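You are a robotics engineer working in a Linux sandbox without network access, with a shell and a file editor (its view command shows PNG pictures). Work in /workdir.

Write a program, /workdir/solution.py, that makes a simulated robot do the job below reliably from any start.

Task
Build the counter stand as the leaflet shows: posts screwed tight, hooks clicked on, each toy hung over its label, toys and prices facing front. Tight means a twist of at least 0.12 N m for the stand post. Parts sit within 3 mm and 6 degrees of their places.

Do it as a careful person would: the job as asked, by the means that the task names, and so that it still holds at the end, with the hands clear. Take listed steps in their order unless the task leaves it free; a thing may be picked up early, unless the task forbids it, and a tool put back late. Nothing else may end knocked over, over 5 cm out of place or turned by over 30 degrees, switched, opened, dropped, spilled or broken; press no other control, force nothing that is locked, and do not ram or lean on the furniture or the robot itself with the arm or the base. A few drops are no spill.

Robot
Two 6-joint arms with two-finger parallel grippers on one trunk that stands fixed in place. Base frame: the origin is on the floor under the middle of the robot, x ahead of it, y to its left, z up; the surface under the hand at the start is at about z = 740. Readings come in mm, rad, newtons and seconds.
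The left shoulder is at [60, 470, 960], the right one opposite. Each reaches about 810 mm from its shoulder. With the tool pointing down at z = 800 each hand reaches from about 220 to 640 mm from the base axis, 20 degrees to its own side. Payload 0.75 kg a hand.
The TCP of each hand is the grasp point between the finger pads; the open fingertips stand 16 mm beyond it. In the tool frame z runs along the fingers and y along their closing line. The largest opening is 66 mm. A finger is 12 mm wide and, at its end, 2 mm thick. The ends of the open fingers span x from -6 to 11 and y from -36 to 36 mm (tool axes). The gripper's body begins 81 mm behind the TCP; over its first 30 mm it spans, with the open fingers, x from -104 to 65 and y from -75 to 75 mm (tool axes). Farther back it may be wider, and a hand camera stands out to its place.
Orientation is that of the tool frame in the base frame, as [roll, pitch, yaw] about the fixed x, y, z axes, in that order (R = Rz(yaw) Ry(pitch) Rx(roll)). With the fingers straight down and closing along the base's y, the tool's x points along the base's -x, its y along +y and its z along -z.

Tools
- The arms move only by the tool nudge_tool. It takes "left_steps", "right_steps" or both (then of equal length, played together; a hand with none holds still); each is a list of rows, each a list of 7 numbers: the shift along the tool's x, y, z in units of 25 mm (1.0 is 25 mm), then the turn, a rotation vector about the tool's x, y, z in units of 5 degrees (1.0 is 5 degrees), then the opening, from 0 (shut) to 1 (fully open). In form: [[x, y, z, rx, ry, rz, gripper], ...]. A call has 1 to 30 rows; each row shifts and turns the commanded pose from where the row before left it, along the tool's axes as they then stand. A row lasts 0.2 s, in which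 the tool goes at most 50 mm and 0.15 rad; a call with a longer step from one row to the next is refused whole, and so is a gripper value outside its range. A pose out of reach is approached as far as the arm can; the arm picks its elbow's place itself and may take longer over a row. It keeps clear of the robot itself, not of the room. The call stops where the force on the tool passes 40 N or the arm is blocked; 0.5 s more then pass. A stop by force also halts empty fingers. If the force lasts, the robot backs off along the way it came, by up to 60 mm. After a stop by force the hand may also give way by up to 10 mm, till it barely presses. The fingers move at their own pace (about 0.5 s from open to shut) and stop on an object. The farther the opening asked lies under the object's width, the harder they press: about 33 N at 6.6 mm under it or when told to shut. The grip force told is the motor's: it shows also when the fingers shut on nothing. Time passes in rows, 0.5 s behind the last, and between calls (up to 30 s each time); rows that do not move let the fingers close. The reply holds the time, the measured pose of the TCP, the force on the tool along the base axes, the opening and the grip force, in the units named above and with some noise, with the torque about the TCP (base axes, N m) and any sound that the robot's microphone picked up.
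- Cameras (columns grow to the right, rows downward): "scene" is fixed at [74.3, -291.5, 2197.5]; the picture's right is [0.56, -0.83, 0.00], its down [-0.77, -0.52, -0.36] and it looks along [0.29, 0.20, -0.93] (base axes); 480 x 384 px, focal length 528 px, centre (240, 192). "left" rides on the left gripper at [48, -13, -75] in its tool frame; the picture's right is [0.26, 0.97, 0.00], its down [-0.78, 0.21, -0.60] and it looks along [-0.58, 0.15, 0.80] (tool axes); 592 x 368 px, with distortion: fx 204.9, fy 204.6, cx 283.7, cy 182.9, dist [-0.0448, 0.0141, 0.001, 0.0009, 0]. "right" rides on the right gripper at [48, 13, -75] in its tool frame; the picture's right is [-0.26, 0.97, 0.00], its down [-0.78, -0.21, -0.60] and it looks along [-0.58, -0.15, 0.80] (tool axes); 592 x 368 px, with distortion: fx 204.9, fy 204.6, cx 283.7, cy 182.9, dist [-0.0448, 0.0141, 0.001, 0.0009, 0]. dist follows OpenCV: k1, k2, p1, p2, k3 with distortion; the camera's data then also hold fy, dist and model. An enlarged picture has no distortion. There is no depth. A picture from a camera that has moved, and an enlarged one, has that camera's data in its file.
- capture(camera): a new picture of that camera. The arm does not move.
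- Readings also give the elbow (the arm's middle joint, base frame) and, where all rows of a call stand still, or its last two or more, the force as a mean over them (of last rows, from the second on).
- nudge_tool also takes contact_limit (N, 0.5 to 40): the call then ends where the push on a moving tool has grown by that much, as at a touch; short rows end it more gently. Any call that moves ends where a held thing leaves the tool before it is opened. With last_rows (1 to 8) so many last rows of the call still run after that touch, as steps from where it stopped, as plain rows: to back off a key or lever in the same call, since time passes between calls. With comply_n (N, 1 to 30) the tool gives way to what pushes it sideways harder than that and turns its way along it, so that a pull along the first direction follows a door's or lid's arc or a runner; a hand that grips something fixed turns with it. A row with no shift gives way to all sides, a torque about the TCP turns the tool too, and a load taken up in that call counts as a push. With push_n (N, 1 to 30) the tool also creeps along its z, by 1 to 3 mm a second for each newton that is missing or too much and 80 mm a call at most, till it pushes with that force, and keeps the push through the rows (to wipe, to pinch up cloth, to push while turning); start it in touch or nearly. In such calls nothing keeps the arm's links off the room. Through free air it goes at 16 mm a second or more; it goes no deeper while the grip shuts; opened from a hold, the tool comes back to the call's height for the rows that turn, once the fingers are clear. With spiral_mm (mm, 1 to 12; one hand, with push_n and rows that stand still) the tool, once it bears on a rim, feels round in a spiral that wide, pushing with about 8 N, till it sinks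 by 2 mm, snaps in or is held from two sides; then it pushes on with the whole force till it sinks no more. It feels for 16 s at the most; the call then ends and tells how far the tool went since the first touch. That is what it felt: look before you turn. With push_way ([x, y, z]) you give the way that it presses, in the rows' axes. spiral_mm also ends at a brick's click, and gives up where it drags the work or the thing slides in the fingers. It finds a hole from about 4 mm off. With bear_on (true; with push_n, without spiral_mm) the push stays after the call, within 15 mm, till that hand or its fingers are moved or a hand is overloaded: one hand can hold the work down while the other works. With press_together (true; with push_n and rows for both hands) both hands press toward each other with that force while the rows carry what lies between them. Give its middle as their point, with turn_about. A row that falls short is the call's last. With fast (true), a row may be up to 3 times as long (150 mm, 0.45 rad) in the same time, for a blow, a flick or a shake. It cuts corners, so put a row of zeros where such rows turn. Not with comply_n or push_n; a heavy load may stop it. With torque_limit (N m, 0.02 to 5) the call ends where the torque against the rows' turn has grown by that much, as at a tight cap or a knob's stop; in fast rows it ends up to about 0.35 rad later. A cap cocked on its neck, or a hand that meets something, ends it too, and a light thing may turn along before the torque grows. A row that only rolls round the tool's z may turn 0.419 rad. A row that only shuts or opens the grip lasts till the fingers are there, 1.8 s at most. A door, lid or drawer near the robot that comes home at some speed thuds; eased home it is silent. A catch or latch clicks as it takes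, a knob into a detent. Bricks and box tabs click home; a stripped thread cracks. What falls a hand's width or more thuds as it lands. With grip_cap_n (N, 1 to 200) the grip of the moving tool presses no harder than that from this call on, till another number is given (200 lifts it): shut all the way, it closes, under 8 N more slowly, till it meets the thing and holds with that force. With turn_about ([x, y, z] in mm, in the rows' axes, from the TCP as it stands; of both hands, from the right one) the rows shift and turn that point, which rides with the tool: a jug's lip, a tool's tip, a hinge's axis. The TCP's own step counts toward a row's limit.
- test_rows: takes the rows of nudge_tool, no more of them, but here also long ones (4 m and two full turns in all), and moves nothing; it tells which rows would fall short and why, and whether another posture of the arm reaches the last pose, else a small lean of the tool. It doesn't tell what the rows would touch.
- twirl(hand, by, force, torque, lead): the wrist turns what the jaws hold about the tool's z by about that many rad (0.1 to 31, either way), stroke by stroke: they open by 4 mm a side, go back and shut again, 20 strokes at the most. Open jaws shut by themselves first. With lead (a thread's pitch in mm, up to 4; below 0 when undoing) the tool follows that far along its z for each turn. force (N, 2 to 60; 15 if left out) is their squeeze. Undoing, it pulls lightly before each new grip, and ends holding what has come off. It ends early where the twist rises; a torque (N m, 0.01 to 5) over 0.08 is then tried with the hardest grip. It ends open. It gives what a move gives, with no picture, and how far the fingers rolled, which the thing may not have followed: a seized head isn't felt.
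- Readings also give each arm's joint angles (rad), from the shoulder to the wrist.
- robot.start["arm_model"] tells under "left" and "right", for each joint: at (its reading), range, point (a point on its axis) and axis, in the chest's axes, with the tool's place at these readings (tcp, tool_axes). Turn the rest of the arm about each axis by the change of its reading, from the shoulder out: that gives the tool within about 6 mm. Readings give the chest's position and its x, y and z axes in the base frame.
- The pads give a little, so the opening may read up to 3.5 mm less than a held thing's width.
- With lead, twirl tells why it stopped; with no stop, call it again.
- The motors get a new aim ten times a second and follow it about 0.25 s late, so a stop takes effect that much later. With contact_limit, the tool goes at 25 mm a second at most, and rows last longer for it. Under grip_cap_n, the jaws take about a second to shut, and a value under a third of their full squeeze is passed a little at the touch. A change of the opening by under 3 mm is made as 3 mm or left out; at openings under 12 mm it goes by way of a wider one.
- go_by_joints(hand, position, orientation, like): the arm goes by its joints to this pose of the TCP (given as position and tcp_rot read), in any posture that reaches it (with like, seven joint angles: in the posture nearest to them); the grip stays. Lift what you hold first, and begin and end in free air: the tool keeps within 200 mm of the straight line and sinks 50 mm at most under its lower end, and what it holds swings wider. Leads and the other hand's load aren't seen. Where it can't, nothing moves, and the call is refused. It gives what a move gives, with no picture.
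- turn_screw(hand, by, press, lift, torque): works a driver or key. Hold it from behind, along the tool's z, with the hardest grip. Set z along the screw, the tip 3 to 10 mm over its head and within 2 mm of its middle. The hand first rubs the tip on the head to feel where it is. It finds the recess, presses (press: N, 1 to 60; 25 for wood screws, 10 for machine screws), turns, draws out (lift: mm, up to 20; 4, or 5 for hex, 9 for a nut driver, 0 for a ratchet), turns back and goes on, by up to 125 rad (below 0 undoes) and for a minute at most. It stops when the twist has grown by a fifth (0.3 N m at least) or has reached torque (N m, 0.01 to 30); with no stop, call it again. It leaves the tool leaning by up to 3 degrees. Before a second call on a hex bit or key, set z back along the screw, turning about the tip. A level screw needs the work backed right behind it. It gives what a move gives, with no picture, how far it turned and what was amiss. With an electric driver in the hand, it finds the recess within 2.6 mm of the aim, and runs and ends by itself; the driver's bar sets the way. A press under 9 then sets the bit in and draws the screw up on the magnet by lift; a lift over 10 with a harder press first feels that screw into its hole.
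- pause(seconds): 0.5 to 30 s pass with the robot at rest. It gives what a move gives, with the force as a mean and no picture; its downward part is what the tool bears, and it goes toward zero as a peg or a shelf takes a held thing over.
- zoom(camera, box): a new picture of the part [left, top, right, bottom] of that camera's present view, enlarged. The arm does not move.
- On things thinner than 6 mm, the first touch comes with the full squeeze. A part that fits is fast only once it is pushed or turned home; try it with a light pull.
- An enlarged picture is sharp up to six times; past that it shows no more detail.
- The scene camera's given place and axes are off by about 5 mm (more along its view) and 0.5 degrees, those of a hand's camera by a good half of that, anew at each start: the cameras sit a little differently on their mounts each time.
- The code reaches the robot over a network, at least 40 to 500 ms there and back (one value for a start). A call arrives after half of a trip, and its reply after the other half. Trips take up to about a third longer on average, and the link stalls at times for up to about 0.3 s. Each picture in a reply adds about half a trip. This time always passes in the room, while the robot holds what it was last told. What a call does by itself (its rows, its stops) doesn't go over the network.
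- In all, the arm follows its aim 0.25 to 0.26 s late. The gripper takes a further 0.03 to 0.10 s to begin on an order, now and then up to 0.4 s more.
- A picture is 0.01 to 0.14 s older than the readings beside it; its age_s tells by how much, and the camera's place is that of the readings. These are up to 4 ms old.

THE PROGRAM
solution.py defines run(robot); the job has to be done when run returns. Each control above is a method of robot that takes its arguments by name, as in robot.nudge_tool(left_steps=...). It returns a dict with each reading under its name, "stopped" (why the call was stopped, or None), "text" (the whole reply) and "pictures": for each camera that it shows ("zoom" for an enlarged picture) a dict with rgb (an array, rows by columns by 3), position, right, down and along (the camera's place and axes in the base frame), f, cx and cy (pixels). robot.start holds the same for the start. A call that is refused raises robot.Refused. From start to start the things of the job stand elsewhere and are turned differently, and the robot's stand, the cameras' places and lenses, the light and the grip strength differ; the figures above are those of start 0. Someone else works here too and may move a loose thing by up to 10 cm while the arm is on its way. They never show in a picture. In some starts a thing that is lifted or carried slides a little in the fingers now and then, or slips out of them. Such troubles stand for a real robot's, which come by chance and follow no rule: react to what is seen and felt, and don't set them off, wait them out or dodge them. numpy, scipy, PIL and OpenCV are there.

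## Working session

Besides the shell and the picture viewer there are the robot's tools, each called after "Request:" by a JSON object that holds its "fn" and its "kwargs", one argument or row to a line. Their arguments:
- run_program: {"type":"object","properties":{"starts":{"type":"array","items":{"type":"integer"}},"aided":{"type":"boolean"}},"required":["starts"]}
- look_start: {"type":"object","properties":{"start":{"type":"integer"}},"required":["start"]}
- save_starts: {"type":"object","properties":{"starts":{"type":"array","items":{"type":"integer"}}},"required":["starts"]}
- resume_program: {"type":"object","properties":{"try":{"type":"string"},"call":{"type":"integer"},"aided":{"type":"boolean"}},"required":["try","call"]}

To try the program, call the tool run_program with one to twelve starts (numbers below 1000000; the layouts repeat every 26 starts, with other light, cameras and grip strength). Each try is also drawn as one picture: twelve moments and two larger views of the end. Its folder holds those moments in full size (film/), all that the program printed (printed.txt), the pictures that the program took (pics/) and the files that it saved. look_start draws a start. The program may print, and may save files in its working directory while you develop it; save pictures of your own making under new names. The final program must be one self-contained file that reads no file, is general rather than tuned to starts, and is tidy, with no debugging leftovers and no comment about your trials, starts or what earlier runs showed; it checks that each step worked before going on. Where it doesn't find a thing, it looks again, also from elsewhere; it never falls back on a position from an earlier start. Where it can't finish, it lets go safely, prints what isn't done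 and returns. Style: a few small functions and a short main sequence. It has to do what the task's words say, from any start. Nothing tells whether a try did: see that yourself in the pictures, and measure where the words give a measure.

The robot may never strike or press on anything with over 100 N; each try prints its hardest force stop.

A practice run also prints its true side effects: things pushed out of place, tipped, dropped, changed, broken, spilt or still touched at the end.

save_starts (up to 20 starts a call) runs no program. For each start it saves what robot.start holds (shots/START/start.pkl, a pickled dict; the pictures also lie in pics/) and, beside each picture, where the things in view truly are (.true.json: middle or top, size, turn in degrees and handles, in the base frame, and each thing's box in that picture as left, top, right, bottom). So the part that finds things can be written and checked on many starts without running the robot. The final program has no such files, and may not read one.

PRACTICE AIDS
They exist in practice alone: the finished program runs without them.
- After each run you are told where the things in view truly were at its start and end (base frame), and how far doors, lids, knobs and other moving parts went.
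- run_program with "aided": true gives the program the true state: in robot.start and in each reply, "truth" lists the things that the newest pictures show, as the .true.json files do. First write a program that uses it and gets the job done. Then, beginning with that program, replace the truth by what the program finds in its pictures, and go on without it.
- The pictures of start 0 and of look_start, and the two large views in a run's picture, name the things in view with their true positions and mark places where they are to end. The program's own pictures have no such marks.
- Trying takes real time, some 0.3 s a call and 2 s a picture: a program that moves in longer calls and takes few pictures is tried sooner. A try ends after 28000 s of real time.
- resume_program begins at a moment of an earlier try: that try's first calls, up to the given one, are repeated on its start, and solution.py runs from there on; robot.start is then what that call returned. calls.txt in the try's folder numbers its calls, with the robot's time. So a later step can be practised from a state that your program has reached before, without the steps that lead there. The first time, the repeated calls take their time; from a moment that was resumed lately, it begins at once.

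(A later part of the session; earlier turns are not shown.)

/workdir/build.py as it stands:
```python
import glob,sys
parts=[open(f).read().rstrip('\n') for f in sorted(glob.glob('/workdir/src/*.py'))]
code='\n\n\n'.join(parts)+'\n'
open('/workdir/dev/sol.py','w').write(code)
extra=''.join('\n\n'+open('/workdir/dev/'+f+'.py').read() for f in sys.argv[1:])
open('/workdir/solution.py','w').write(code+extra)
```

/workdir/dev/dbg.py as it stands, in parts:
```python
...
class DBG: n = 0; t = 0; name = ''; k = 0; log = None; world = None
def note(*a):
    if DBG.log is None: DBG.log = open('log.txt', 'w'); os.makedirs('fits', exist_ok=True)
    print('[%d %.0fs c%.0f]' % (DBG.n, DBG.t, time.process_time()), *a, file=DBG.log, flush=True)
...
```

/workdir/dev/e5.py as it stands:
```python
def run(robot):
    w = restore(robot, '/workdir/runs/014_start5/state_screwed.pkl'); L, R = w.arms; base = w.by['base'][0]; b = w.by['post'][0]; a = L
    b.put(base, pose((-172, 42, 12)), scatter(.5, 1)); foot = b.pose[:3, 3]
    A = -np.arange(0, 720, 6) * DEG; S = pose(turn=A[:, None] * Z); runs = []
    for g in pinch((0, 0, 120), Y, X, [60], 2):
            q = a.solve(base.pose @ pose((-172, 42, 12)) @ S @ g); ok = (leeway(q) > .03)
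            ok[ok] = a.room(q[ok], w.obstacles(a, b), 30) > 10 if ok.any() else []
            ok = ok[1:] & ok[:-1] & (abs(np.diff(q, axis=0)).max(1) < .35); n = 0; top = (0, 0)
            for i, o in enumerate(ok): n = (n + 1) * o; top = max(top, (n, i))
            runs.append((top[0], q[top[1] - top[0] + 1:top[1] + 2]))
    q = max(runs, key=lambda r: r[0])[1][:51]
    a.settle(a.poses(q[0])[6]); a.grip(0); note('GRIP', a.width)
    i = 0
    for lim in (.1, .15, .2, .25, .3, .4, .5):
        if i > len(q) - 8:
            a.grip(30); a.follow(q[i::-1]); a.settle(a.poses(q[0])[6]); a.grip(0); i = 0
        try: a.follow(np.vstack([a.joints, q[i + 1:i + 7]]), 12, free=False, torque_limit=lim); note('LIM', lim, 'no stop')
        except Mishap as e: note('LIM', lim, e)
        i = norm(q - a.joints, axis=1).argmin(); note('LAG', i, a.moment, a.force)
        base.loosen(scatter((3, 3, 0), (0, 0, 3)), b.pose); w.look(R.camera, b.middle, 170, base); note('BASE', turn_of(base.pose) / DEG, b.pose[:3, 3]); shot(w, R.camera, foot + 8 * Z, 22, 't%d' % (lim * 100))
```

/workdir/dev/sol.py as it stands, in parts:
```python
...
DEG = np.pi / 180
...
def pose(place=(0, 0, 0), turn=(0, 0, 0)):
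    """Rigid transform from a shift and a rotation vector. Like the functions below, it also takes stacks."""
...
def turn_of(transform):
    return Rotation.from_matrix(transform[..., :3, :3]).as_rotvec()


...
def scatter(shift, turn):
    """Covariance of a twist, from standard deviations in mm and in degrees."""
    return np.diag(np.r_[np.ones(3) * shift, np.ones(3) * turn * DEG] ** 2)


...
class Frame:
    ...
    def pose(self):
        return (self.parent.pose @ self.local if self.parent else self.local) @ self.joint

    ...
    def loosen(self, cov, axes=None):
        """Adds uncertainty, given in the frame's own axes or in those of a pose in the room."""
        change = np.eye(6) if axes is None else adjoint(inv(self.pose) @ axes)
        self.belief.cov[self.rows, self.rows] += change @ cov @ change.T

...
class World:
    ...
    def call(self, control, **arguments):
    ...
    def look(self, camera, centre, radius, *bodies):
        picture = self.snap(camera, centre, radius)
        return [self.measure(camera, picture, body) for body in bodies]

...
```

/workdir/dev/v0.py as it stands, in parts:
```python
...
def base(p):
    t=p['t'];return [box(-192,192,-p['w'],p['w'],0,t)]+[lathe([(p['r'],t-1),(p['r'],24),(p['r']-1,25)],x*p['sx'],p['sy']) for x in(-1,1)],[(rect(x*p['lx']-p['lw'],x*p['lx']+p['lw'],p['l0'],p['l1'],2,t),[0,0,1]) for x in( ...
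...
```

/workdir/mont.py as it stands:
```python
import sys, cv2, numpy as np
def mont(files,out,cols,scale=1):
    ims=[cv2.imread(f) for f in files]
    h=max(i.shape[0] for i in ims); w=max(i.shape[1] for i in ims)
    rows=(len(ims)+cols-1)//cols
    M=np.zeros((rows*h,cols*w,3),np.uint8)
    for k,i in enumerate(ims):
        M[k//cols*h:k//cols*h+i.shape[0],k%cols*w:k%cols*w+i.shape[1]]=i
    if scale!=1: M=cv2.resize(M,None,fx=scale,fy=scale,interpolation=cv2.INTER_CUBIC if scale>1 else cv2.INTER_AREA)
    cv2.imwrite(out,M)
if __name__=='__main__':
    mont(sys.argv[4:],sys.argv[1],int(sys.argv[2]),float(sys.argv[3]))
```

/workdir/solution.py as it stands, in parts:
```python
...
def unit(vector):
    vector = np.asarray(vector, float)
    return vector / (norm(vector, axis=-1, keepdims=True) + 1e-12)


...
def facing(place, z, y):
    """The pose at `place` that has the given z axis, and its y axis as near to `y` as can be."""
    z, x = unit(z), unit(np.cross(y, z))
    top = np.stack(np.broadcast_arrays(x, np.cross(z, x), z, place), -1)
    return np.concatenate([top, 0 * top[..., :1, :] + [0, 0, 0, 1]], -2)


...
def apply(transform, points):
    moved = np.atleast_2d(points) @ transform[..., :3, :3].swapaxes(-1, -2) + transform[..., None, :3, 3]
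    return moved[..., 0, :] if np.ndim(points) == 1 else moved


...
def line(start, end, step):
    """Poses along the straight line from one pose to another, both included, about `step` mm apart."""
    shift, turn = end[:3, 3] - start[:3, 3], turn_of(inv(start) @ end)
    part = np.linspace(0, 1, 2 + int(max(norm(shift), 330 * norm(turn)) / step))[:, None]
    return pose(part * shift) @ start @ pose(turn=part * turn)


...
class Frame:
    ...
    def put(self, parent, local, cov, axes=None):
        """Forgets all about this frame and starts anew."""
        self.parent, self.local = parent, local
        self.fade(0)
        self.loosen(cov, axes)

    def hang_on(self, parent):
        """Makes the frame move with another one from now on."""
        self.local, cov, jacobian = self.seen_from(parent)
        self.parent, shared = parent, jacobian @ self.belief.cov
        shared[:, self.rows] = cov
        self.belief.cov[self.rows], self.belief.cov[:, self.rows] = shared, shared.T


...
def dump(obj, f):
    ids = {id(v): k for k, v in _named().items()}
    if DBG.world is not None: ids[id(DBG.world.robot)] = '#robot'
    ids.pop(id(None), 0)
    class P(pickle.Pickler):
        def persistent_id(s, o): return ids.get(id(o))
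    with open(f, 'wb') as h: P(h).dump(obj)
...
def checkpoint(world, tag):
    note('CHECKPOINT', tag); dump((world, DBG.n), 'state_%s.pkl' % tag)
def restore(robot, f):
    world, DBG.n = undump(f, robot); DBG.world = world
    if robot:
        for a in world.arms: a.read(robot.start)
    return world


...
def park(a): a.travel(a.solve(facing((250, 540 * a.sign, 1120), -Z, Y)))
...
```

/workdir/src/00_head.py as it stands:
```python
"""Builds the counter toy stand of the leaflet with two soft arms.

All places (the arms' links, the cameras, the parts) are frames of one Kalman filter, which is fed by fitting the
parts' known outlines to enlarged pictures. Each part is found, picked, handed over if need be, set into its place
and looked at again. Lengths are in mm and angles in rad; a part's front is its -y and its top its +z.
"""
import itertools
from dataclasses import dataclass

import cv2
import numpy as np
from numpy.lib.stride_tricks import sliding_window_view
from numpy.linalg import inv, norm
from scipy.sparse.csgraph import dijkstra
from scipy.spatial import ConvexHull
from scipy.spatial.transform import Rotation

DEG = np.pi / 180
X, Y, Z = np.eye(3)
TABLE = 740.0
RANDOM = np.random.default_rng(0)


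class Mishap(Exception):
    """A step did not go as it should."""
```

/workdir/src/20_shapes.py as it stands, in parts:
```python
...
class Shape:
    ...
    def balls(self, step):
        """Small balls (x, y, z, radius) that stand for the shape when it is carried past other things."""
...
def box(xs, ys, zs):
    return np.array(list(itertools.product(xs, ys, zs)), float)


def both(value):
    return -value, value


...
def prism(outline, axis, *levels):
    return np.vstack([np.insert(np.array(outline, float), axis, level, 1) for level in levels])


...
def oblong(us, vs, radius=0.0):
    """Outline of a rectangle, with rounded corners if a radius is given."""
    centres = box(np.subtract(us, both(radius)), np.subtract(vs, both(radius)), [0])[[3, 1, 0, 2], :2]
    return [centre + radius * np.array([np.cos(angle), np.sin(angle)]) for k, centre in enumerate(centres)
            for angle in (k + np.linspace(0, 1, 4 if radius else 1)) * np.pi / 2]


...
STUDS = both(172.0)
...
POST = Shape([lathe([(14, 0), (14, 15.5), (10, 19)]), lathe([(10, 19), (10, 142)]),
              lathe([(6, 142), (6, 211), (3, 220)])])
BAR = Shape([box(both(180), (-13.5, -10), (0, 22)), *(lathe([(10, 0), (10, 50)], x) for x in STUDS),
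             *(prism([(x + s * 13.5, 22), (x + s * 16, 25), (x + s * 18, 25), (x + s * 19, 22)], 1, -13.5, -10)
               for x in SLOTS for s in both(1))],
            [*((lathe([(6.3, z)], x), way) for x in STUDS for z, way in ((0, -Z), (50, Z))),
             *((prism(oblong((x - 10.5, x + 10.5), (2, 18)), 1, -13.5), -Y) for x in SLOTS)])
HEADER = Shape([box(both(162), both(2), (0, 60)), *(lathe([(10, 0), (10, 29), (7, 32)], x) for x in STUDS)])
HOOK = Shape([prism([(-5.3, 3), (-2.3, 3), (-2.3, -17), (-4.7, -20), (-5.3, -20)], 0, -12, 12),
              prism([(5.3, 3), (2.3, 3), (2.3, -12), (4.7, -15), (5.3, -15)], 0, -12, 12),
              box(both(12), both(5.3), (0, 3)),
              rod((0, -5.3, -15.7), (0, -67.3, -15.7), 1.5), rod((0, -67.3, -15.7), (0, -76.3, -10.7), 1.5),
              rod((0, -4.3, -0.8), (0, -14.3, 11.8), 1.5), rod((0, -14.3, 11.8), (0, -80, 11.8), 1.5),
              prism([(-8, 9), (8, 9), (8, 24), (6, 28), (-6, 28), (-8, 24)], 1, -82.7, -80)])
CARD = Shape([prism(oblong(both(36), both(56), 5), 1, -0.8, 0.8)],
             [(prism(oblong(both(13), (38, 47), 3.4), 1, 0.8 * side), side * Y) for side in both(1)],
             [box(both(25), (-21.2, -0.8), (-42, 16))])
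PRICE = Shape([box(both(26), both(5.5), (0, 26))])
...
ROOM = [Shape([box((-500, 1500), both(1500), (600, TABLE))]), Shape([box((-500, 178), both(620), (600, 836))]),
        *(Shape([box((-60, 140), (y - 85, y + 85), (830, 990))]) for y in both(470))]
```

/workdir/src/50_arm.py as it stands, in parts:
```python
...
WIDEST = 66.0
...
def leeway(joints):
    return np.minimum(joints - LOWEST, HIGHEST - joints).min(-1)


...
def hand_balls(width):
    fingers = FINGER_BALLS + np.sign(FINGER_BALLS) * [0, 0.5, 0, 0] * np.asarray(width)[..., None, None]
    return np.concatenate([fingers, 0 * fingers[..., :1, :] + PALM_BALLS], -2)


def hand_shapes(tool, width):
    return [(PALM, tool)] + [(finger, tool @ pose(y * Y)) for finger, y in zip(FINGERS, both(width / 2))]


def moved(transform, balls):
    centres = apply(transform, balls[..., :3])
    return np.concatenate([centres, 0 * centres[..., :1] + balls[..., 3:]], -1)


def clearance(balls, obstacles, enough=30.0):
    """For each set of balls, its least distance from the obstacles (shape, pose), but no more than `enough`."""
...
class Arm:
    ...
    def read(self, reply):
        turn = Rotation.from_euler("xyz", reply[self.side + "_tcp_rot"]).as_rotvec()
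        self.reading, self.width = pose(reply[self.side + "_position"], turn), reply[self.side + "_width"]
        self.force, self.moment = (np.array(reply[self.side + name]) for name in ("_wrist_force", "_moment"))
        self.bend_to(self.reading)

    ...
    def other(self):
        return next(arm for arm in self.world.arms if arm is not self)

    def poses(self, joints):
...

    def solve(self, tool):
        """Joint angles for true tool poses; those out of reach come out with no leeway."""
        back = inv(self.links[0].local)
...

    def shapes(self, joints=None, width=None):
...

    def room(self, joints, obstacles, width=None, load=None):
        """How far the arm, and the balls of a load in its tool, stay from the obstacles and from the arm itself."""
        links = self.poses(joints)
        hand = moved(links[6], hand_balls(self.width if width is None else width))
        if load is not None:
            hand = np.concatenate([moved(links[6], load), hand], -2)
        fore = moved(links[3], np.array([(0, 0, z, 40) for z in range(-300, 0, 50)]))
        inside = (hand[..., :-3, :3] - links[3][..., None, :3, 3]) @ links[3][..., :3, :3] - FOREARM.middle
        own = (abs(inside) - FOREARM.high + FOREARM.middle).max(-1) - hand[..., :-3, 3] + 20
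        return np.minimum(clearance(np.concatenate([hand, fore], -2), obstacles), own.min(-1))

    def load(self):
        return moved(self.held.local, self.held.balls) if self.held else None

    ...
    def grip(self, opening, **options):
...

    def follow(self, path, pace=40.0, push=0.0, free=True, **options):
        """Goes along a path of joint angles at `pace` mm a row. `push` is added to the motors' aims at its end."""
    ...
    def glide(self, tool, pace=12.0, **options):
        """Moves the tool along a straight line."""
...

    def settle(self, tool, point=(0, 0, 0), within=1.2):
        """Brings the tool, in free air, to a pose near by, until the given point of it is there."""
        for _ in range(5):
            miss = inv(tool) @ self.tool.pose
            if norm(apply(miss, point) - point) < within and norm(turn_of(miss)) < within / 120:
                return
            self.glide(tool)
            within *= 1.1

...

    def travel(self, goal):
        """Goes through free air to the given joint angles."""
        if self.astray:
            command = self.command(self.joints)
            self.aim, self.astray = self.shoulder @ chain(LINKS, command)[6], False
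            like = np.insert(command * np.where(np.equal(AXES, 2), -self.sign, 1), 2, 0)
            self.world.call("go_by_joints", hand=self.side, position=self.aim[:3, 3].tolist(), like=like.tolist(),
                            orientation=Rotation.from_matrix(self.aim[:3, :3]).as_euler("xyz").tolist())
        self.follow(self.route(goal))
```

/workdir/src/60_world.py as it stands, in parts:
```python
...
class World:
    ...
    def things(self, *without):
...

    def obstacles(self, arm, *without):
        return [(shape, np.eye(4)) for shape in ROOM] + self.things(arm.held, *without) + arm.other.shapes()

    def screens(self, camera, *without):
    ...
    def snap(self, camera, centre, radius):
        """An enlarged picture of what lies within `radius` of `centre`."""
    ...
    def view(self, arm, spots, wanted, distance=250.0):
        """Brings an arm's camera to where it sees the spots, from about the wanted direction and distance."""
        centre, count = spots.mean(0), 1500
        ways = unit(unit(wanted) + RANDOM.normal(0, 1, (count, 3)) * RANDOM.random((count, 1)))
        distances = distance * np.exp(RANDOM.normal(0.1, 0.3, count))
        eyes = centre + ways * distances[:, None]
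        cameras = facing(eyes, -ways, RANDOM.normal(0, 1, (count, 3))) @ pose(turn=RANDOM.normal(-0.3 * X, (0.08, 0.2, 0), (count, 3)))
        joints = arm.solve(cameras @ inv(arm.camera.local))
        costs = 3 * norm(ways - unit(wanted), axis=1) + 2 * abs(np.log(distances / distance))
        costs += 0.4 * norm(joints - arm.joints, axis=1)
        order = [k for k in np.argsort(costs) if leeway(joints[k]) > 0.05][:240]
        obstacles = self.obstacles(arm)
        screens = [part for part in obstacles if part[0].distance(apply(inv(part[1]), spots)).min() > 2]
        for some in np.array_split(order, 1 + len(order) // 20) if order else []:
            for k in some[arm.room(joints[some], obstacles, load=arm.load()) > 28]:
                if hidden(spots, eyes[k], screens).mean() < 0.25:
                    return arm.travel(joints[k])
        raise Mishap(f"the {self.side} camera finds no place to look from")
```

Request:
{"fn": "resume_program", "kwargs": {
  "try": "014_start5",
  "call": 245
}}

```text
start 5: the program ran to its end; ended at 593 s after 28 calls; force stops 0; side effects: ps post2 is still touched; picture: runs/017_start5/film.png
truly, at the start (base frame, mm): stand base middle [525.0, 50.0, 752.0], turned -90.0 degrees; hook bar middle [410.0, 50.0, 765.0], turned -90.0 degrees; yellow toy card middle [592.0, 489.0, 751.0], turned -10.0 degrees; blue toy card middle [269.0, 470.0, 751.0], turned 88.0 degrees; green toy card middle [666.0, 324.0, 751.0], turned 69.0 degrees; pink toy card middle [458.0, 490.0, 755.0], turned -112.0 degrees; price ticket holder middle [285.0, -294.0, 753.0], turned -50.0 degrees; price ticket holder middle [463.0, -347.0, 753.0], turned -50.0 degrees; price ticket holder middle [454.0, -262.0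, 753.0], turned 33.0 degrees; price ticket holder middle [274.0, -98.0, 753.0], turned -94.0 degrees; header sign middle [322.0, 50.0, 770.0], turned -90.0 degrees; stand post middle [585.0, 413.0, 864.0], turned -90.0 degrees; stand post middle [585.0, 337.0, 864.0], turned -90.0 degrees; display hook middle [587.0, -162.0, 750.0], turned 164.0 degrees; display hook middle [556.0, -262.0, 782.0], turned -90.0 degrees; display hook middle [556.0, -308.0, 782.0], turned -90.0 degrees
truly, at the end (base frame, mm): stand base middle [524.0, 50.0, 752.0], turned -90.0 degrees; hook bar middle [410.0, 50.0, 765.0], turned -90.0 degrees; yellow toy card middle [592.0, 489.0, 751.0], turned -10.0 degrees; blue toy card middle [269.0, 470.0, 751.0], turned 88.0 degrees; green toy card middle [666.0, 324.0, 751.0], turned 69.0 degrees; pink toy card middle [458.0, 490.0, 755.0], turned -112.0 degrees; price ticket holder middle [285.0, -294.0, 753.0], turned -50.0 degrees; price ticket holder middle [463.0, -347.0, 753.0], turned -50.0 degrees; price ticket holder middle [274.0, -98.0, 753.0], turned -94.0 degrees; header sign middle [322.0, 50.0, 770.0], turned -90.0 degrees; stand post middle [585.0, 413.0, 864.0], turned -90.0 degrees; stand post middle [566.0, 222.0, 862.0], turned -90.0 degrees; display hook middle [587.0, -162.0, 750.0], turned 164.0 degrees; display hook middle [556.0, -262.0, 782.0], turned -90.0 degrees; display hook middle [556.0, -308.0, 782.0], turned -90.0 degrees; display hook middle [560.0, -442.0, 762.0], turned 89.0 degrees
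```

```bash
cd /workdir && ./lg 017 'LAG|GRIP|TEXT|BASE|CHECK|LIM' 200 | tail -32; python mont.py tmp/b.png 4 .55 runs/017_start5/t*.png runs/014_start5/s4.png
```

```text
[247 540s c0] GRIP 19.0
[248 545s c0] LIM 0.1 no stop
[248 545s c0] LAG 6 [0.01 0.11 0.15] [3.5 -2.4 0.3]
[249 545s c0] BASE [-0.02 0.01 -89.87] [566.4 223.05 751.96]
[251 551s c0] LIM 0.15 no stop
[251 551s c0] LAG 12 [0.02 -0.01 0.18] [1.1 -1.3 -0.6]
[252 551s c0] BASE [-0.02 0.01 -89.88] [566.52 222.99 751.96]
[254 557s c0] LIM 0.2 no stop
[254 557s c0] LAG 18 [0.02 0.09 0.11] [4.4 -2.3 0.6]
[255 557s c0] BASE [-0.02 0.01 -89.86] [566.37 223.39 751.96]
[257 562s c1] LIM 0.25 no stop
[257 562s c1] LAG 24 [-0.05 -0.37 0.1] [-2.4 0.1 -0.9]
[258 562s c1] BASE [-0.02 0.01 -89.89] [566.59 223.33 751.96]
[260 567s c1] LIM 0.3 no stop
[260 567s c1] LAG 30 [-0.18 -0.28 0.15] [-5.3 0.8 0.6]
[261 567s c1] BASE [-0.02 0.01 -89.86] [566.29 223.27 751.96]
[268 587s c1] LIM 0.4 no stop
[268 587s c1] LAG 6 [0.01 -0.2 0.19] [0.8 0.8 0.3]
[269 587s c1] BASE [-0.02 0.01 -89.91] [566.61 223.08 751.96]
[271 592s c1] LIM 0.5 no stop
[271 592s c1] LAG 12 [0.05 0 0.13] [3.1 -2 2.3]
[272 592s c1] BASE [-0.02 0.01 -89.89] [566.51 222.9 751.96]
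```

View /workdir/tmp/a.png

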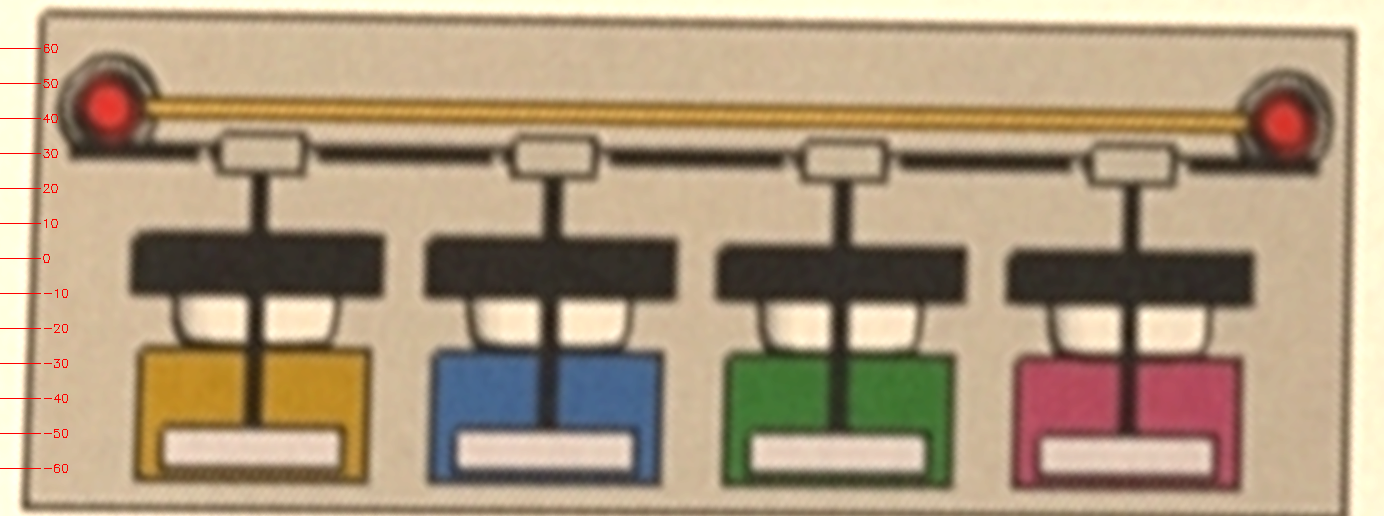

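View /workdir/tmp/b.png

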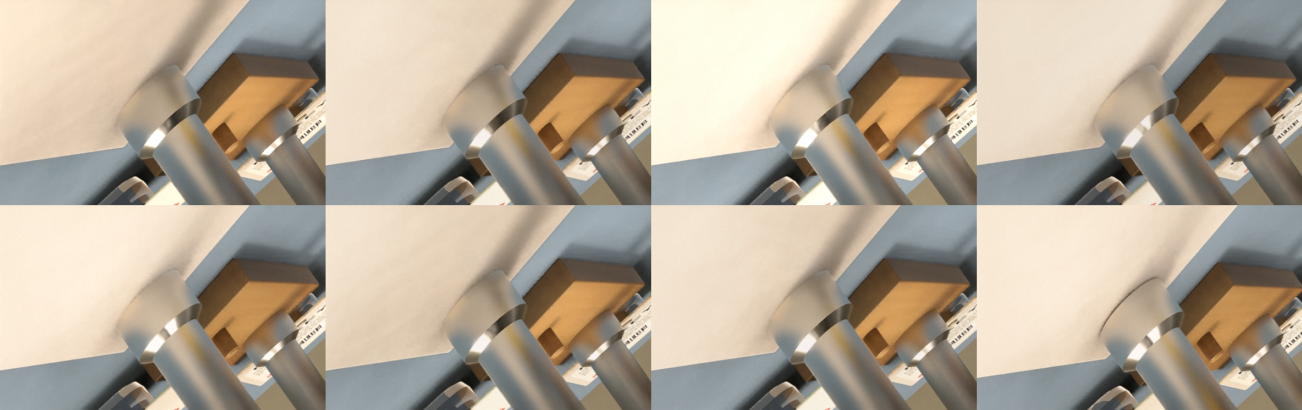

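```bash
cd /workdir && python - <<'EOF'
p='/workdir/dev/e5.py'; s=open(p).read()
s=s[:s.index("    a.settle(a.poses(q[0])[6]); a.grip(0)")]+'''    q0 = q
    for op, cap, pace, dz in ((30, 200, 25, 0), (0, 200, 25, 0), (0, 13, 25, 0), (0, 200, 25, -8), (0, 200, 25, 10), (0, 200, 25, 22)):
        q = a.solve(a.poses(q0[2:-2])[6] @ pose(dz * Z)); a.settle(a.poses(q[0])[6]); a.grip(op, grip_cap_n=cap); M = []
        for i in range(0, len(q) - 3, 3):
            a.follow(q[i:i + 4], pace, free=False); M.append((a.moment[2], -a.moment @ a.reading[:3, 2]))
        note('LIM', op, cap, dz, a.width, DBG.reply['left_gripper_force'], np.array(M).T[1], np.mean(M, 0).round(3).tolist())
        a.grip(30); a.follow(q[::-1])
        base.loosen(scatter((3, 3, 0), (0, 0, 3)), b.pose); w.look(R.camera, b.middle, 170, base); note('BASE', turn_of(base.pose) / DEG, b.pose[:3, 3])
    r = w.call('pause', seconds=.5); print(r['text'], list(r))
'''
open(p,'w').write(s)
EOF
python build.py dbg x e5
```

```text
(no output)
```

Request:
{"fn": "resume_program", "kwargs": {
  "try": "014_start5",
  "call": 245
}}

```text
start 5: the program ran to its end; ended at 758 s after 98 calls; force stops 0; side effects: ps post2 is still touched; picture: runs/018_start5/film.png
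truly, at the start (base frame, mm): stand base middle [525.0, 50.0, 752.0], turned -90.0 degrees; hook bar middle [410.0, 50.0, 765.0], turned -90.0 degrees; yellow toy card middle [592.0, 489.0, 751.0], turned -10.0 degrees; blue toy card middle [269.0, 470.0, 751.0], turned 88.0 degrees; green toy card middle [666.0, 324.0, 751.0], turned 69.0 degrees; pink toy card middle [458.0, 490.0, 755.0], turned -112.0 degrees; price ticket holder middle [285.0, -294.0, 753.0], turned -50.0 degrees; price ticket holder middle [463.0, -347.0, 753.0], turned -50.0 degrees; price ticket holder middle [454.0, -262.0, 753.0], turned 33.0 degrees; price ticket holder middle [274.0, -98.0, 753.0], turned -94.0 degrees; header sign middle [322.0, 50.0, 770.0], turned -90.0 degrees; stand post middle [585.0, 413.0, 864.0], turned -90.0 degrees; stand post middle [585.0, 337.0, 864.0], turned -90.0 degrees; display hook middle [587.0, -162.0, 750.0], turned 164.0 degrees; display hook middle [556.0, -262.0, 782.0], turned -90.0 degrees; display hook middle [556.0, -308.0, 782.0], turned -90.0 degrees
truly, at the end (base frame, mm): stand base middle [529.0, 52.0, 752.0], turned -91.0 degrees; hook bar middle [410.0, 50.0, 765.0], turned -90.0 degrees; yellow toy card middle [592.0, 489.0, 751.0], turned -10.0 degrees; blue toy card middle [269.0, 470.0, 751.0], turned 88.0 degrees; green toy card middle [666.0, 324.0, 751.0], turned 69.0 degrees; pink toy card middle [458.0, 490.0, 755.0], turned -112.0 degrees; price ticket holder middle [285.0, -294.0, 753.0], turned -50.0 degrees; price ticket holder middle [463.0, -347.0, 753.0], turned -50.0 degrees; price ticket holder middle [274.0, -98.0, 753.0], turned -94.0 degrees; header sign middle [322.0, 50.0, 770.0], turned -90.0 degrees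; stand post middle [585.0, 413.0, 864.0], turned -90.0 degrees; stand post middle [574.0, 223.0, 862.0], turned -91.0 degrees; display hook middle [587.0, -162.0, 750.0], turned 164.0 degrees; display hook middle [556.0, -262.0, 782.0], turned -90.0 degrees; display hook middle [556.0, -308.0, 782.0], turned -90.0 degrees; display hook middle [560.0, -442.0, 762.0], turned 89.0 degrees
t: 758.0
left_position: [573.7, 230.1, 854.7]
left_tcp_rot: [3.116, 0.543, -2.213]
left_wrist_force: [1.1, -6.6, -2.7]
left_mean force: [0.75, -6.43, -2.99]
left_moment: [0.37, -0.22, -0.03]
left_width: 30.3
left_gripper_force: 1.3
left_joint angles: [0.62, 0.888, 0.0, 0.944, -0.555, 1.361, 1.686]
left_elbow: [280.0, 313.0, 1103.0]
right_position: [529.2, 15.4, 835.2]
right_tcp_rot: [2.615, 0.962, -2.649]
right_wrist_force: [0.1, 0.0, -0.7]
right_mean force: [-0.09, -0.02, -0.03]
right_moment: [0.02, 0.0, 0.02]
right_width: 66.0
right_gripper_force: 0.0
right_joint angles: [0.7, 0.871, 0.0, 1.318, 1.735, 0.36, -1.621]
right_elbow: [265.0, -298.0, 1108.0]
chest position: [0.2, -0.1, 960.0]
chest axes: [[1.0, 0.0, 0.0], [0.0, 1.0, 0.0001], [0.0, -0.0001, 1.0]] ['stopped', 'text', 't', 'left_position', 'left_tcp_rot', 'left_wrist_force', 'left_mean force', 'left_moment', 'left_width', 'left_gripper_force', 'left_joint angles', 'left_elbow', 'right_position', 'right_tcp_rot', 'right_wrist_force', 'right_mean force', 'right_moment', 'right_width', 'right_gripper_force', 'right_joint angles', 'right_elbow', 'chest position', 'chest axes', 'pictures']
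```

```bash
cd /workdir && ./lg 018 'LAG|GRIP|TEXT|BASE|CHECK|LIM' 200 | tail -32; tail -5 runs/018_start5/printed.txt
```

```text
[258 567s c0] LIM 30 200 0 29.9 0.1 [-0.01 0.05 0.05 -0.02 0 -0.02 0.01 0.01 0.03] [0.019, 0.012]
[261 574s c0] BASE [-0.02 0.01 -89.86] [566.36 222.82 751.96]
[271 598s c0] LIM 0 200 0 19.0 26.1 [0.05 0.12 0.05 0.04 0.06 0.08 0.16 0.09 0.1] [0.177, 0.082]
[274 606s c0] BASE [-0.02 0.01 -89.85] [566.26 222.71 751.96]
[285 631s c0] LIM 0 13 0 19.4 11.8 [0.01 0.13 0.1 0.04 -0.02 0.1 0 0.12 0.06] [0.088, 0.059]
[288 638s c1] BASE [-0.02 0.01 -89.81] [565.98 222.87 751.96]
[303 670s c1] LIM 0 200 -8 19.0 26.2 [0.23 0.15 0.1 0.13 -0.02 0.06 0.11 0.08 0.1] [0.166, 0.104]
[306 678s c1] BASE [-0.02 0.01 -89.86] [566.26 223.09 751.96]
[321 710s c1] LIM 0 200 10 19.0 25.9 [0.11 0.17 0.01 -0.14 0.11 -0.09 0.11 0.09 0.1] [0.167, 0.052]
[324 717s c1] BASE [-0.02 0.01 -89.93] [566.75 222.69 751.96]
[339 749s c1] LIM 0 200 22 19.0 25.7 [0.04 0.01 -0.11 -0.15 -0.08 -0.26 -0.27 -0.28 0.09] [0.188, -0.113]
[342 757s c1] BASE [-0.02 0.01 -91.11] [574.37 223.86 751.95]
right_gripper_force: 0.0
right_joint angles: [0.7, 0.871, 0.0, 1.318, 1.735, 0.36, -1.621]
right_elbow: [265.0, -298.0, 1108.0]
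chest position: [0.2, -0.1, 960.0]
chest axes: [[1.0, 0.0, 0.0], [0.0, 1.0, 0.0001], [0.0, -0.0001, 1.0]] ['stopped', 'text', 't', 'left_position', 'left_tcp_rot', 'left_wrist_force', 'left_mean force', 'left_moment', 'left_width', 'left_gripper_force', 'left_joint angles', 'left_elbow', 'right_position', 'right_tcp_rot', 'right_wrist_force', 'right_mean force', 'right_moment', 'right_width', 'right_gripper_force', 'right_joint angles', 'right_elbow', 'chest position', 'chest axes', 'pictures']
```

```bash
cd /workdir
cat > src/70_kinds.py <<'EOF'
# ------------------------------------------------------------------------------------------- how parts are handled

BACK = pose(-45 * Z)


def pinches(point, closing, ahead, tilts, width, cost=0.0, depth=8.0):
    """Grips (tool pose, width, cost) whose tips reach `depth` mm past a point, tilted about the closing line."""
    return [(facing(point, apply(pose(turn=tilt * DEG * closing), ahead), side * closing)
             @ pose((-3.5, 0, depth - 15.5)), width, cost) for tilt in tilts for side in both(1)]


def opening_for(width):
    return np.minimum(width + 13, WIDEST)


class Kind:
    """A sort of part: its grips, its `way` into its seat, the `spots` that meet the seat, and its symmetry."""

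    def __init__(self, shape, grips, way, spots, turns=1, leans=(0,)):
        self.shape, self.balls, self.way, self.spots = shape, shape.balls(9), way, np.array(spots, float)
        self.turns = pose(turn=np.arange(turns)[:, None] * 2 * np.pi / turns * Z)
        self.leans = np.array(leans) * DEG
        tools, widths, costs = (np.array(column) for column in zip(*grips))
        hands = moved(tools @ pose(-Z * [[[0]], [[15]], [[30]]]), hand_balls(opening_for(widths)))
        kept = clearance(hands, [(shape, np.eye(4))]).min(0) > 1.5
        self.grips, self.widths, self.costs = self.turns[:, None] @ tools[kept], widths[kept], costs[kept]

    def handover_costs(self, grip, width):
        """For each grip of a second hand, how near it comes to the hand that has the given grip."""
        giver = [part for back in (0, 20, 45) for part in hand_shapes(grip @ pose(-back * Z), opening_for(width))]
        hands = moved(np.array([self.grips, self.grips @ pose(-25 * Z)]), hand_balls(opening_for(self.widths)))
        gaps = clearance(hands, giver + hand_shapes(grip, width), 16).min(0)
        return np.where(gaps > 5, 6 - gaps / 8 + self.costs, np.inf)

    @functools.cached_property
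    def handovers(self):
        return np.array([self.handover_costs(*grip).min(0) for grip in zip(self.grips[0], self.widths)])


def post_grips():
    for z, width, cost in ((50, 20, 0.5), (120, 20, 0), (185, 12, 2)):
        yield from pinches(z * Z, Y, X, (-30, 0, 20, 35, 50, 60), width, cost, 12)


def bar_grips():
    for x in (-85, -42, -18, 0, 18, 42, 85):
        yield from pinches((x, -11.75, 12), Y, -Z, (-45, -38, -20, 0, 20, 38, 45), 3.5, abs(x) / 30, 7)
    for x, side in itertools.product((-85, -42, 0, 42, 85), both(1)):
        yield from pinches((x, -11.75, 11), Z, side * Y, (-35, 0, 35), 22, 1 + abs(x) / 60)


def header_grips():
    for x in range(-100, 101, 25):
        yield from pinches((x, 0, 48), Y, -Z, (0, 20, 32, 42), 4, abs(x) / 30, 13)
    for x in (-50, 0, 50):
        yield from pinches((x, 0, 30), Z, Y, (-35, 0, 35), 60, 4, 6)


def hook_grips():
    for roll in range(-100, 101, 25):
        closing, ahead = apply(pose(turn=roll * DEG * Y), [X, -Z])
        for y in (-30, -56):
            yield from pinches((0, y, 11.8), closing, ahead, (-40, -20, 0, 20, 40), 3, abs(roll) / 100 - y / 60, 7)
    yield from pinches((0, -81.3, 22), Y, -Z, (-90, -45, 0, 45, 90), 2.7, 2, 5)
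    yield from pinches((0, 0, -6), X, -Z, range(-180, 1, 30), 24, 1, 6)


def card_grips():
    for side in both(1):
        for x, z, tilts, cost in ((26, 47, range(-15, 106, 15), 0), (26, 32, (60, 90, 120), 0),
                                  (30, -49, range(75, 196, 30), 1)):
            yield from pinches((side * x, 0, z), side * Y, -Z, tilts, 1.6, cost, 7 - 2 * cost)
    yield from pinches((0, -12, -13), X, Y, (-40, 0, 40), 46, 4, 7)


def price_grips():
    for x in (-15, 0, 15):
        yield from pinches((x, 0, 15), Y, -Z, range(-100, 101, 20), 11, abs(x) / 15, 7)
    yield from pinches((0, 0, 15), X, -Z, range(-180, 180, 30), 52, 1.5, 3)


def drop_way(*heights):
    return pose(np.outer(heights, Z))


POSTS = Kind(POST, post_grips(), drop_way(17, 3), [(0, 0, 0)], turns=18)
BARS = Kind(BAR, bar_grips(), drop_way(82, 62, 30, 0), [(x, 0, 0) for x in STUDS])
HEADERS = Kind(HEADER, header_grips(), drop_way(33, 14, 0), [(x, 0, 0) for x in STUDS], turns=2)
HOOKS = Kind(HOOK, hook_grips(), drop_way(24, 10, 0), [(0, 0, -15)])
PRICES = Kind(PRICE, price_grips(), drop_way(20, 8, 0), [(0, 0, 0)])
CARDS = Kind(CARD, card_grips(), pose([(0, -46, 8), (0, -38, 8), (0, -28, 3), (0, 0, 3), (0, 0, 1)]), [(0, 0, 43)],
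             leans=(0, -20, 20, -35, 35, -45, 45))
EOF
cat > src/80_handling.py <<'EOF'
# --------------------------------------------------------------------------------- picking, handing over, setting in

def pick_costs(arm, part):
    """The cost of each grip on a part that lies on the table, by lean, turn and grip, and the tool poses."""
    kind = part.kind
    leans = pose(8 * Z, kind.leans[:, None, None, None] * X) @ pose(-8 * Z)
    tools = part.pose @ kind.grips @ leans
    openings = opening_for(kind.widths + 16 * abs(kind.leans)[:, None, None])
    costs = arm.effort([tools @ BACK, tools @ pose(-20 * Z), tools, pose(40 * Z) @ tools],
                       arm.world.obstacles(arm, part, alone=True), openings)
    return costs + kind.costs + 2 * abs(kind.leans)[:, None, None], tools


def seat_costs(arm, part, grips, widths):
    """The cost of setting a part into its seat with each of some grips."""
    tools = [step @ grips for step in part.way(25)]
    return arm.effort(tools + [tools[-1] @ BACK], arm.world.obstacles(arm, part, alone=True), opening_for(widths))


def costs_to_go(world, part):
    """For each arm and grip, the least cost of getting the part into its seat, by handovers if need be."""
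    kind = part.kind
    costs = {arm: seat_costs(arm, part, kind.grips, kind.widths).min(0) + kind.costs for arm in world.arms}
    for _ in range(3):
        costs = {arm: np.minimum(costs[arm], (kind.handovers + costs[arm.other]).min(1)) for arm in world.arms}
    return costs


def reach_for(arm, part, grip, opening):
    """Brings the open fingers round a part, looking at it on the way."""
    world = arm.world
    arm.travel(arm.solve(part.pose @ grip @ BACK), opening)
    for back in (45, 18):
        arm.settle(part.pose @ grip @ pose(-back * Z), within=back / 12)
        if not world.look(arm.camera, (part.pose @ grip)[:3, 3], 75, part)[0] and back == 45:
            raise Mishap(f"the {part.name} is not where it was")
    arm.settle(part.pose @ grip, within=1.8)


def close_on(arm, part, grip, width):
    arm.grip(0)
    if not max(width - 3.5, 0.25) < arm.width < width + 7:
        raise Mishap(f"the fingers missed the {part.name}")
    part.put(arm.tool, inv(grip), scatter((2.5, 1, 2.5), (3, 4, 3)), arm.tool.pose)
    arm.held = part


def let_go(arm):
    arm.grip(opening_for(arm.width + 1))
    arm.held = None
    arm.glide(arm.tool.pose @ BACK, free=False)


def pick(world, part):
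    kind, later = part.kind, costs_to_go(world, part)
    costs, tools = zip(*(pick_costs(arm, part) for arm in world.arms))
    costs = np.array([cost + later[arm] for cost, arm in zip(costs, world.arms)])
    side, lean, turn, grip = np.unravel_index(costs.argmin(), costs.shape)
    note('PICK', part.name, side, lean, turn, grip, costs.min(), later[world.arms[side]][grip], np.isfinite(costs).sum())  # DEV
    if costs.min() == np.inf:
        raise Mishap(f"no hand gets at the {part.name}")
    arm, angle = world.arms[side], kind.leans[lean]
    arm.other.park()
    reach_for(arm, part, inv(part.pose) @ tools[side][lean, turn, grip], opening_for(kind.widths[grip] + 16 * abs(angle)))
    if angle:
        arm.glide(arm.tool.pose @ pose(50 * abs(angle) * np.sign(arm.tool.pose[2, 1]) * Y))
    close_on(arm, part, kind.grips[turn, grip], kind.widths[grip])
    arm.glide(pose(40 * Z) @ arm.tool.pose, free=False)
    return arm


def meeting(giver, part, grip, width):
    """The giver's joint angles at which the other hand best takes the part with this grip, and the cost."""
    taker, count = giver.other, 2500
    places = RANDOM.uniform((300, -160, 860), (520, 160, 1120), (count, 3))
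    gives = facing(places, RANDOM.normal((0.3, -giver.sign, -0.3), 0.6, (count, 3)), RANDOM.normal(0, 1, (count, 3)))
    takes = gives @ part.local @ grip
    ease = np.minimum(leeway(giver.solve(gives)), leeway(taker.solve(takes)))
    gives, takes = (tools[np.argsort(-ease)[:250]] for tools in (gives, takes))
    obstacles = giver.world.obstacles(giver, alone=True)
    costs = giver.effort([gives, gives @ BACK], obstacles, giver.width, 22) + gives[:, 2, 3] / 100
    costs += taker.effort([takes, takes @ BACK], obstacles, width, 22)
    costs += np.where(clearance(moved(gives, giver.load()), obstacles) > 22, 0, np.inf)
    costs += norm(giver.solve(gives) - giver.joints, axis=1) / 4
    return giver.solve(gives[costs.argmin()]), costs.min()


def hand_over(giver, part):
    world, taker, kind = giver.world, giver.other, part.kind
    costs = kind.handover_costs(inv(part.local), giver.width) + costs_to_go(world, part)[taker]
    options = []
    for turn, grip in zip(*np.unravel_index(np.argsort(costs, axis=None)[:12], costs.shape)):
        joints, cost = meeting(giver, part, kind.grips[turn, grip], kind.widths[grip])
        options.append((cost + costs[turn, grip], joints, kind.grips[turn, grip], kind.widths[grip]))
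    cost, joints, grip, width = min(options, key=lambda option: option[0])
    note('HANDOVER', part.name, costs.min(), np.array([o[0] for o in options]))  # DEV
    if cost == np.inf:
        raise Mishap(f"the {part.name} cannot be handed over")
    taker.park()
    giver.travel(joints)
    examine(giver, part, [part.middle], -(part.pose @ grip)[:3, 2])
    reach_for(taker, part, grip, opening_for(width))
    close_on(taker, part, inv(part.pose) @ taker.tool.pose, width)
    let_go(giver)
    return taker


def examine(arm, part, spots, way, *others):
    """Measures how a part, which may have slid, lies in the fingers, and where other things near it are."""
    world = arm.world
    part.loosen(scatter((3, 0.3, 3), (1, 6, 1)), arm.tool.pose)
    world.view(arm.other, np.array(spots), way, 120 + part.shape.radius)
    seen = [world.look(camera, part.middle, part.shape.radius + 25, part, *others)[0]
            for camera in (arm.other.camera, arm.camera)]
    if not any(seen):
        raise Mishap(f"the {part.name} does not show in the fingers")


def set_in(arm, part, mates):
    """Carries the held part to its seat, lines it up by sight and slides it home."""
    world, kind = arm.world, part.kind
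    while True:
        costs = seat_costs(arm, part, kind.turns @ inv(part.local), arm.width)
        note('SEAT', costs.min())  # DEV
        if costs.min() < np.inf:
            break
        arm = hand_over(arm, part)
    turn = kind.turns[costs.argmin()]
    arm.other.park()
    arm.travel(arm.solve(part.way(25)[0] @ turn @ inv(part.local)))
    front = -world.base.pose[:3, 1]
    examine(arm, part, apply(part.way()[0], kind.spots), front + [0, -0.7 * arm.sign, 0.4], *mates)
    for _ in range(2):
        for spot, camera in itertools.product(apply(part.pose, kind.spots), (arm.other.camera, arm.camera, world.scene)):
            world.look(camera, spot, 70, part, *mates)
        arm.settle(part.way()[0] @ turn @ inv(part.local), apply(part.local, kind.spots))
    for step in part.way()[1:]:
        arm.glide(step @ turn @ inv(part.local), 5, free=False)
        part.loosen(scatter((1, 0.3, 1), (1, 2, 1)), arm.tool.pose)
        world.base.loosen(scatter((1, 1, 0), (0, 0, 0.3)))
        world.look(arm.other.camera, part.middle, part.shape.radius + 25, part, *mates)
        note('STEP', part.misfit())  # DEV
    return arm
EOF
python - <<'EOF'
p='/workdir/src/00_head.py'; s=open(p).read(); s=s.replace("import itertools","import functools\nimport itertools"); open(p,'w').write(s)
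p='/workdir/src/50_arm.py'; s=open(p).read()
s=s.replace('''    def load(self):
''','''    def effort(self, steps, obstacles, widths, least=0.8):
        """How awkward it is for the tool to pass through these poses in turn; infinite where it cannot."""
        joints = self.solve(np.array(steps))
        ease, swing = leeway(joints).min(0), abs(np.diff(joints, axis=0)).max((0, -1))
        able, gaps = (ease > 0) & (swing < 0.9), np.zeros(ease.shape)
        if able.any():
            gaps[able] = self.room(joints[:, able], obstacles, np.broadcast_to(widths, able.shape)[able]).min(0)
        return np.where(gaps > least, 3 * np.exp(-ease.clip(0) / 0.2) + swing + 4 * np.exp((least - gaps) / 3), np.inf)

    def load(self):
''')
s=s.replace('''        hand = moved(links[6], hand_balls(self.width if width is None else width))
        if load''','''        hand = moved(links[6], hand_balls(self.width if width is None else width))
        if load''')
s=s.replace("if norm(apply(miss, point) - point) < within and","if norm(apply(miss, point) - point, axis=-1).max() < within and")
s=s.replace('''    def travel(self, goal):
        """Goes through free air to the given joint angles."""
''','''    def park(self):
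        goal = self.solve(facing((250, 540 * self.sign, 1120), -Z, Y))
        if abs(goal - self.joints).max() > 0.1:
            self.travel(goal)

    def travel(self, goal, opening=None):
        """Goes through free air to the given joint angles."""
        if opening is not None and abs(opening - self.opening) > 1:
            self.grip(opening)
''')
open(p,'w').write(s)
p='/workdir/src/60_world.py'; s=open(p).read()
s=s.replace('''    def obstacles(self, arm, *without):
        return [(shape, np.eye(4)) for shape in ROOM] + self.things(arm.held, *without) + arm.other.shapes()
''','''    def obstacles(self, arm, *without, alone=False):
        fixed = [(shape, np.eye(4)) for shape in ROOM] + self.things(arm.held, *without)
        return fixed if alone else fixed + arm.other.shapes()
''')
s=s.replace("arm.room(joints[some], obstacles, load=arm.load())","arm.room(joints[some], obstacles, WIDEST)").replace("return arm.travel(joints[k])","return arm.travel(joints[k]), arm.grip(WIDEST)")
open(p,'w').write(s)
p='/workdir/src/70_kinds.py'; s=open(p).read()
s=s.replace('''def post_grips():''','''class Part(Body):
    """A body that belongs at the pose `seat` of another body, its `host`."""

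    def __init__(self, belief, name, kind, host=None, seat=None):
        super().__init__(belief, name, kind.shape)
        self.kind, self.balls, self.host, self.seat = kind, kind.balls, host, seat

    def way(self, run_up=0):
        """The poses by which the part goes into its seat, after one that lies `run_up` mm before them."""
        steps = self.kind.way
        if run_up:
            steps = np.array([pose(run_up * unit(steps[0, :3, 3] - steps[1, :3, 3])) @ steps[0], *steps])
        return self.host.pose @ steps @ self.seat

    def misfit(self):
        error = inv(self.host.pose @ self.seat @ self.kind.turns) @ self.pose
        error = error[norm(turn_of(error), axis=1).argmin()]
        return (apply(self.pose, self.kind.spots) - apply(self.pose @ inv(error), self.kind.spots)) @ self.host.pose[:3, :3], turn_of(error) / DEG


def post_grips():''')
open(p,'w').write(s)
p='/workdir/src/20_shapes.py'; s=open(p).read(); s=s.replace("[box(both(25), (-21.2, -0.8), (-42, 16))])","[prism(oblong(both(23), (-42, 16), 9), 1, -21.2, -0.8)])"); open(p,'w').write(s)
EOF
cat > dev/x.py <<'EOF'
def shot(w, cam, c, r, name):
    p = w.snap(cam, np.array(c, float), r); cv2.imwrite('%s.png' % name, p.rgb[..., ::-1]); dump((p, cam.pose, [(b.name, b.pose) for b in w.bodies], [a.tool.pose for a in w.arms]), name + '.pkl'); return p
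def upgrade(w):
    w.base = w.by['base'][0]
    for k, kind in dict(post=POSTS, bar=BARS, sign=HEADERS, hook=HOOKS, card=CARDS, holder=PRICES).items():
        for b in w.by[k]: b.__class__ = Part; b.kind = kind; b.balls = kind.balls
def settle_on(w, a, b):
    b.hang_on(b.host); let_go(a); b.loosen(scatter(2, 2), pose(b.middle)); w.base.loosen(scatter((1, 1, 0), (0, 0, .3)))
    for c in (a.other.camera, a.camera): w.look(c, b.middle, b.shape.radius + 30, b.host, b)
    note('SET', b.name, b.misfit())
EOF
cat > dev/e6.py <<'EOF'
def run(robot):
    w = restore(robot, '/workdir/runs/016_start5/state_tight.pkl'); L, R = w.arms; upgrade(w)
    b = w.by['post'][1]; b.host, b.seat = w.base, pose((172, 42, 12))
    a = set_in(pick(w, b), b, [w.base]); settle_on(w, a, b); checkpoint(w, 'post2')
EOF
cat dev/fake.py; python build.py dbg x e6 && time python -c "
import solution as s, time
for k in ('POSTS','BARS','HEADERS','HOOKS','PRICES','CARDS'):
    K=getattr(s,k); t=time.time(); print(k,K.grips.shape, s.np.isfinite(K.handovers).mean(), time.time()-t)
"
```

```text
import pickle,numpy as np,sys,os
sys.path.insert(0,'/workdir')
import solution as S
class Fake:
    Refused=KeyError
    def __init__(s,n):
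        s.start=pickle.load(open(f'/workdir/shots/{n}/start.pkl','rb'));s.r=dict(s.start)
    def T(s,k): return S.pose(s.r[k+'_position'],S.Rotation.from_euler('xyz',s.r[k+'_tcp_rot']).as_rotvec())
    def set(s,k,T): s.r[k+'_position']=T[:3,3];s.r[k+'_tcp_rot']=S.Rotation.from_matrix(T[:3,:3]).as_euler('xyz');return s.r
    def nudge_tool(s,**a):
        for k in('left','right'):
            T=s.T(k)
            for r in a.get(k+'_steps',[]):
                r=np.array(r);assert S.norm(r[:3])<=2 and S.norm(r[3:6])*5*S.DEG<=.15,r
                T=T@S.pose(r[:3]*25,r[3:6]*5*S.DEG);s.r[k+'_width']=r[6]*66
            s.set(k,T)
        return s.r
    def go_by_joints(s,hand,position,orientation,like): s.r[hand+'_position']=position;s.r[hand+'_tcp_rot']=orientation;return s.r
    def zoom(s,camera,box):
        p=dict(s.start['pictures'][camera])
        if camera!='scene':
            T=s.T(camera)@[a for a in S.DBG.world.arms if a.side==camera][0].camera.told
            p.update(right=T[:3,0],down=T[:3,1],along=T[:3,2],position=T[:3,3])
        return dict(text='',pictures=dict(zoom=p))
if __name__=='__main__':
    os.makedirs('/workdir/tmp/fake',exist_ok=True);os.chdir('/workdir/tmp/fake');S.run(Fake(5))
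POSTS (18, 30, 4, 4) 0.59 1.1532056331634521
BARS (1, 112, 4, 4) 0.32748724489795916 0.9131288528442383
HEADERS (2, 76, 4, 4) 0.48112880886426596 0.901578426361084
HOOKS (1, 173, 4, 4) 0.1573056233084968 3.481146812438965
PRICES (1, 90, 4, 4) 0.07432098765432099 0.6428248882293701
CARDS (1, 74, 4, 4) 0.6011687363038715 0.3096737861633301
real	0m7.907s
user	0m15.214s
sys	0m0.100s
```

Request:
{"fn": "resume_program", "kwargs": {
  "try": "016_start5",
  "call": 283
}}

```text
start 5: the program ran to its end; ended at 691 s after 50 calls; force stops 0; side effects: none; picture: runs/019_start5/film.png
truly, at the start (base frame, mm): stand base middle [525.0, 50.0, 752.0], turned -90.0 degrees; hook bar middle [410.0, 50.0, 765.0], turned -90.0 degrees; yellow toy card middle [592.0, 489.0, 751.0], turned -10.0 degrees; blue toy card middle [269.0, 470.0, 751.0], turned 88.0 degrees; green toy card middle [666.0, 324.0, 751.0], turned 69.0 degrees; pink toy card middle [458.0, 490.0, 755.0], turned -112.0 degrees; price ticket holder middle [285.0, -294.0, 753.0], turned -50.0 degrees; price ticket holder middle [463.0, -347.0, 753.0], turned -50.0 degrees; price ticket holder middle [454.0, -262.0, 753.0], turned 33.0 degrees; price ticket holder middle [274.0, -98.0, 753.0], turned -94.0 degrees; header sign middle [322.0, 50.0, 770.0], turned -90.0 degrees; stand post middle [585.0, 413.0, 864.0], turned -90.0 degrees; stand post middle [585.0, 337.0, 864.0], turned -90.0 degrees; display hook middle [587.0, -162.0, 750.0], turned 164.0 degrees; display hook middle [556.0, -262.0, 782.0], turned -90.0 degrees; display hook middle [556.0, -308.0, 782.0], turned -90.0 degrees
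truly, at the end (base frame, mm): stand base middle [524.0, 50.0, 752.0], turned -90.0 degrees; hook bar middle [410.0, 50.0, 765.0], turned -90.0 degrees; yellow toy card middle [592.0, 489.0, 751.0], turned -10.0 degrees; blue toy card middle [269.0, 470.0, 751.0], turned 88.0 degrees; green toy card middle [666.0, 324.0, 751.0], turned 69.0 degrees; pink toy card middle [458.0, 490.0, 755.0], turned -112.0 degrees; price ticket holder middle [285.0, -294.0, 753.0], turned -50.0 degrees; price ticket holder middle [463.0, -347.0, 753.0], turned -50.0 degrees; price ticket holder middle [454.0, -262.0, 753.0], turned 33.0 degrees; price ticket holder middle [274.0, -98.0, 753.0], turned -94.0 degrees; header sign middle [322.0, 50.0, 770.0], turned -90.0 degrees; stand post middle [567.0, -122.0, 866.0], turned 132.0 degrees; stand post middle [566.0, 222.0, 862.0], turned -90.0 degrees; display hook middle [587.0, -162.0, 750.0], turned 164.0 degrees; display hook middle [556.0, -262.0, 782.0], turned -90.0 degrees; display hook middle [556.0, -308.0, 782.0], turned -90.0 degrees
```

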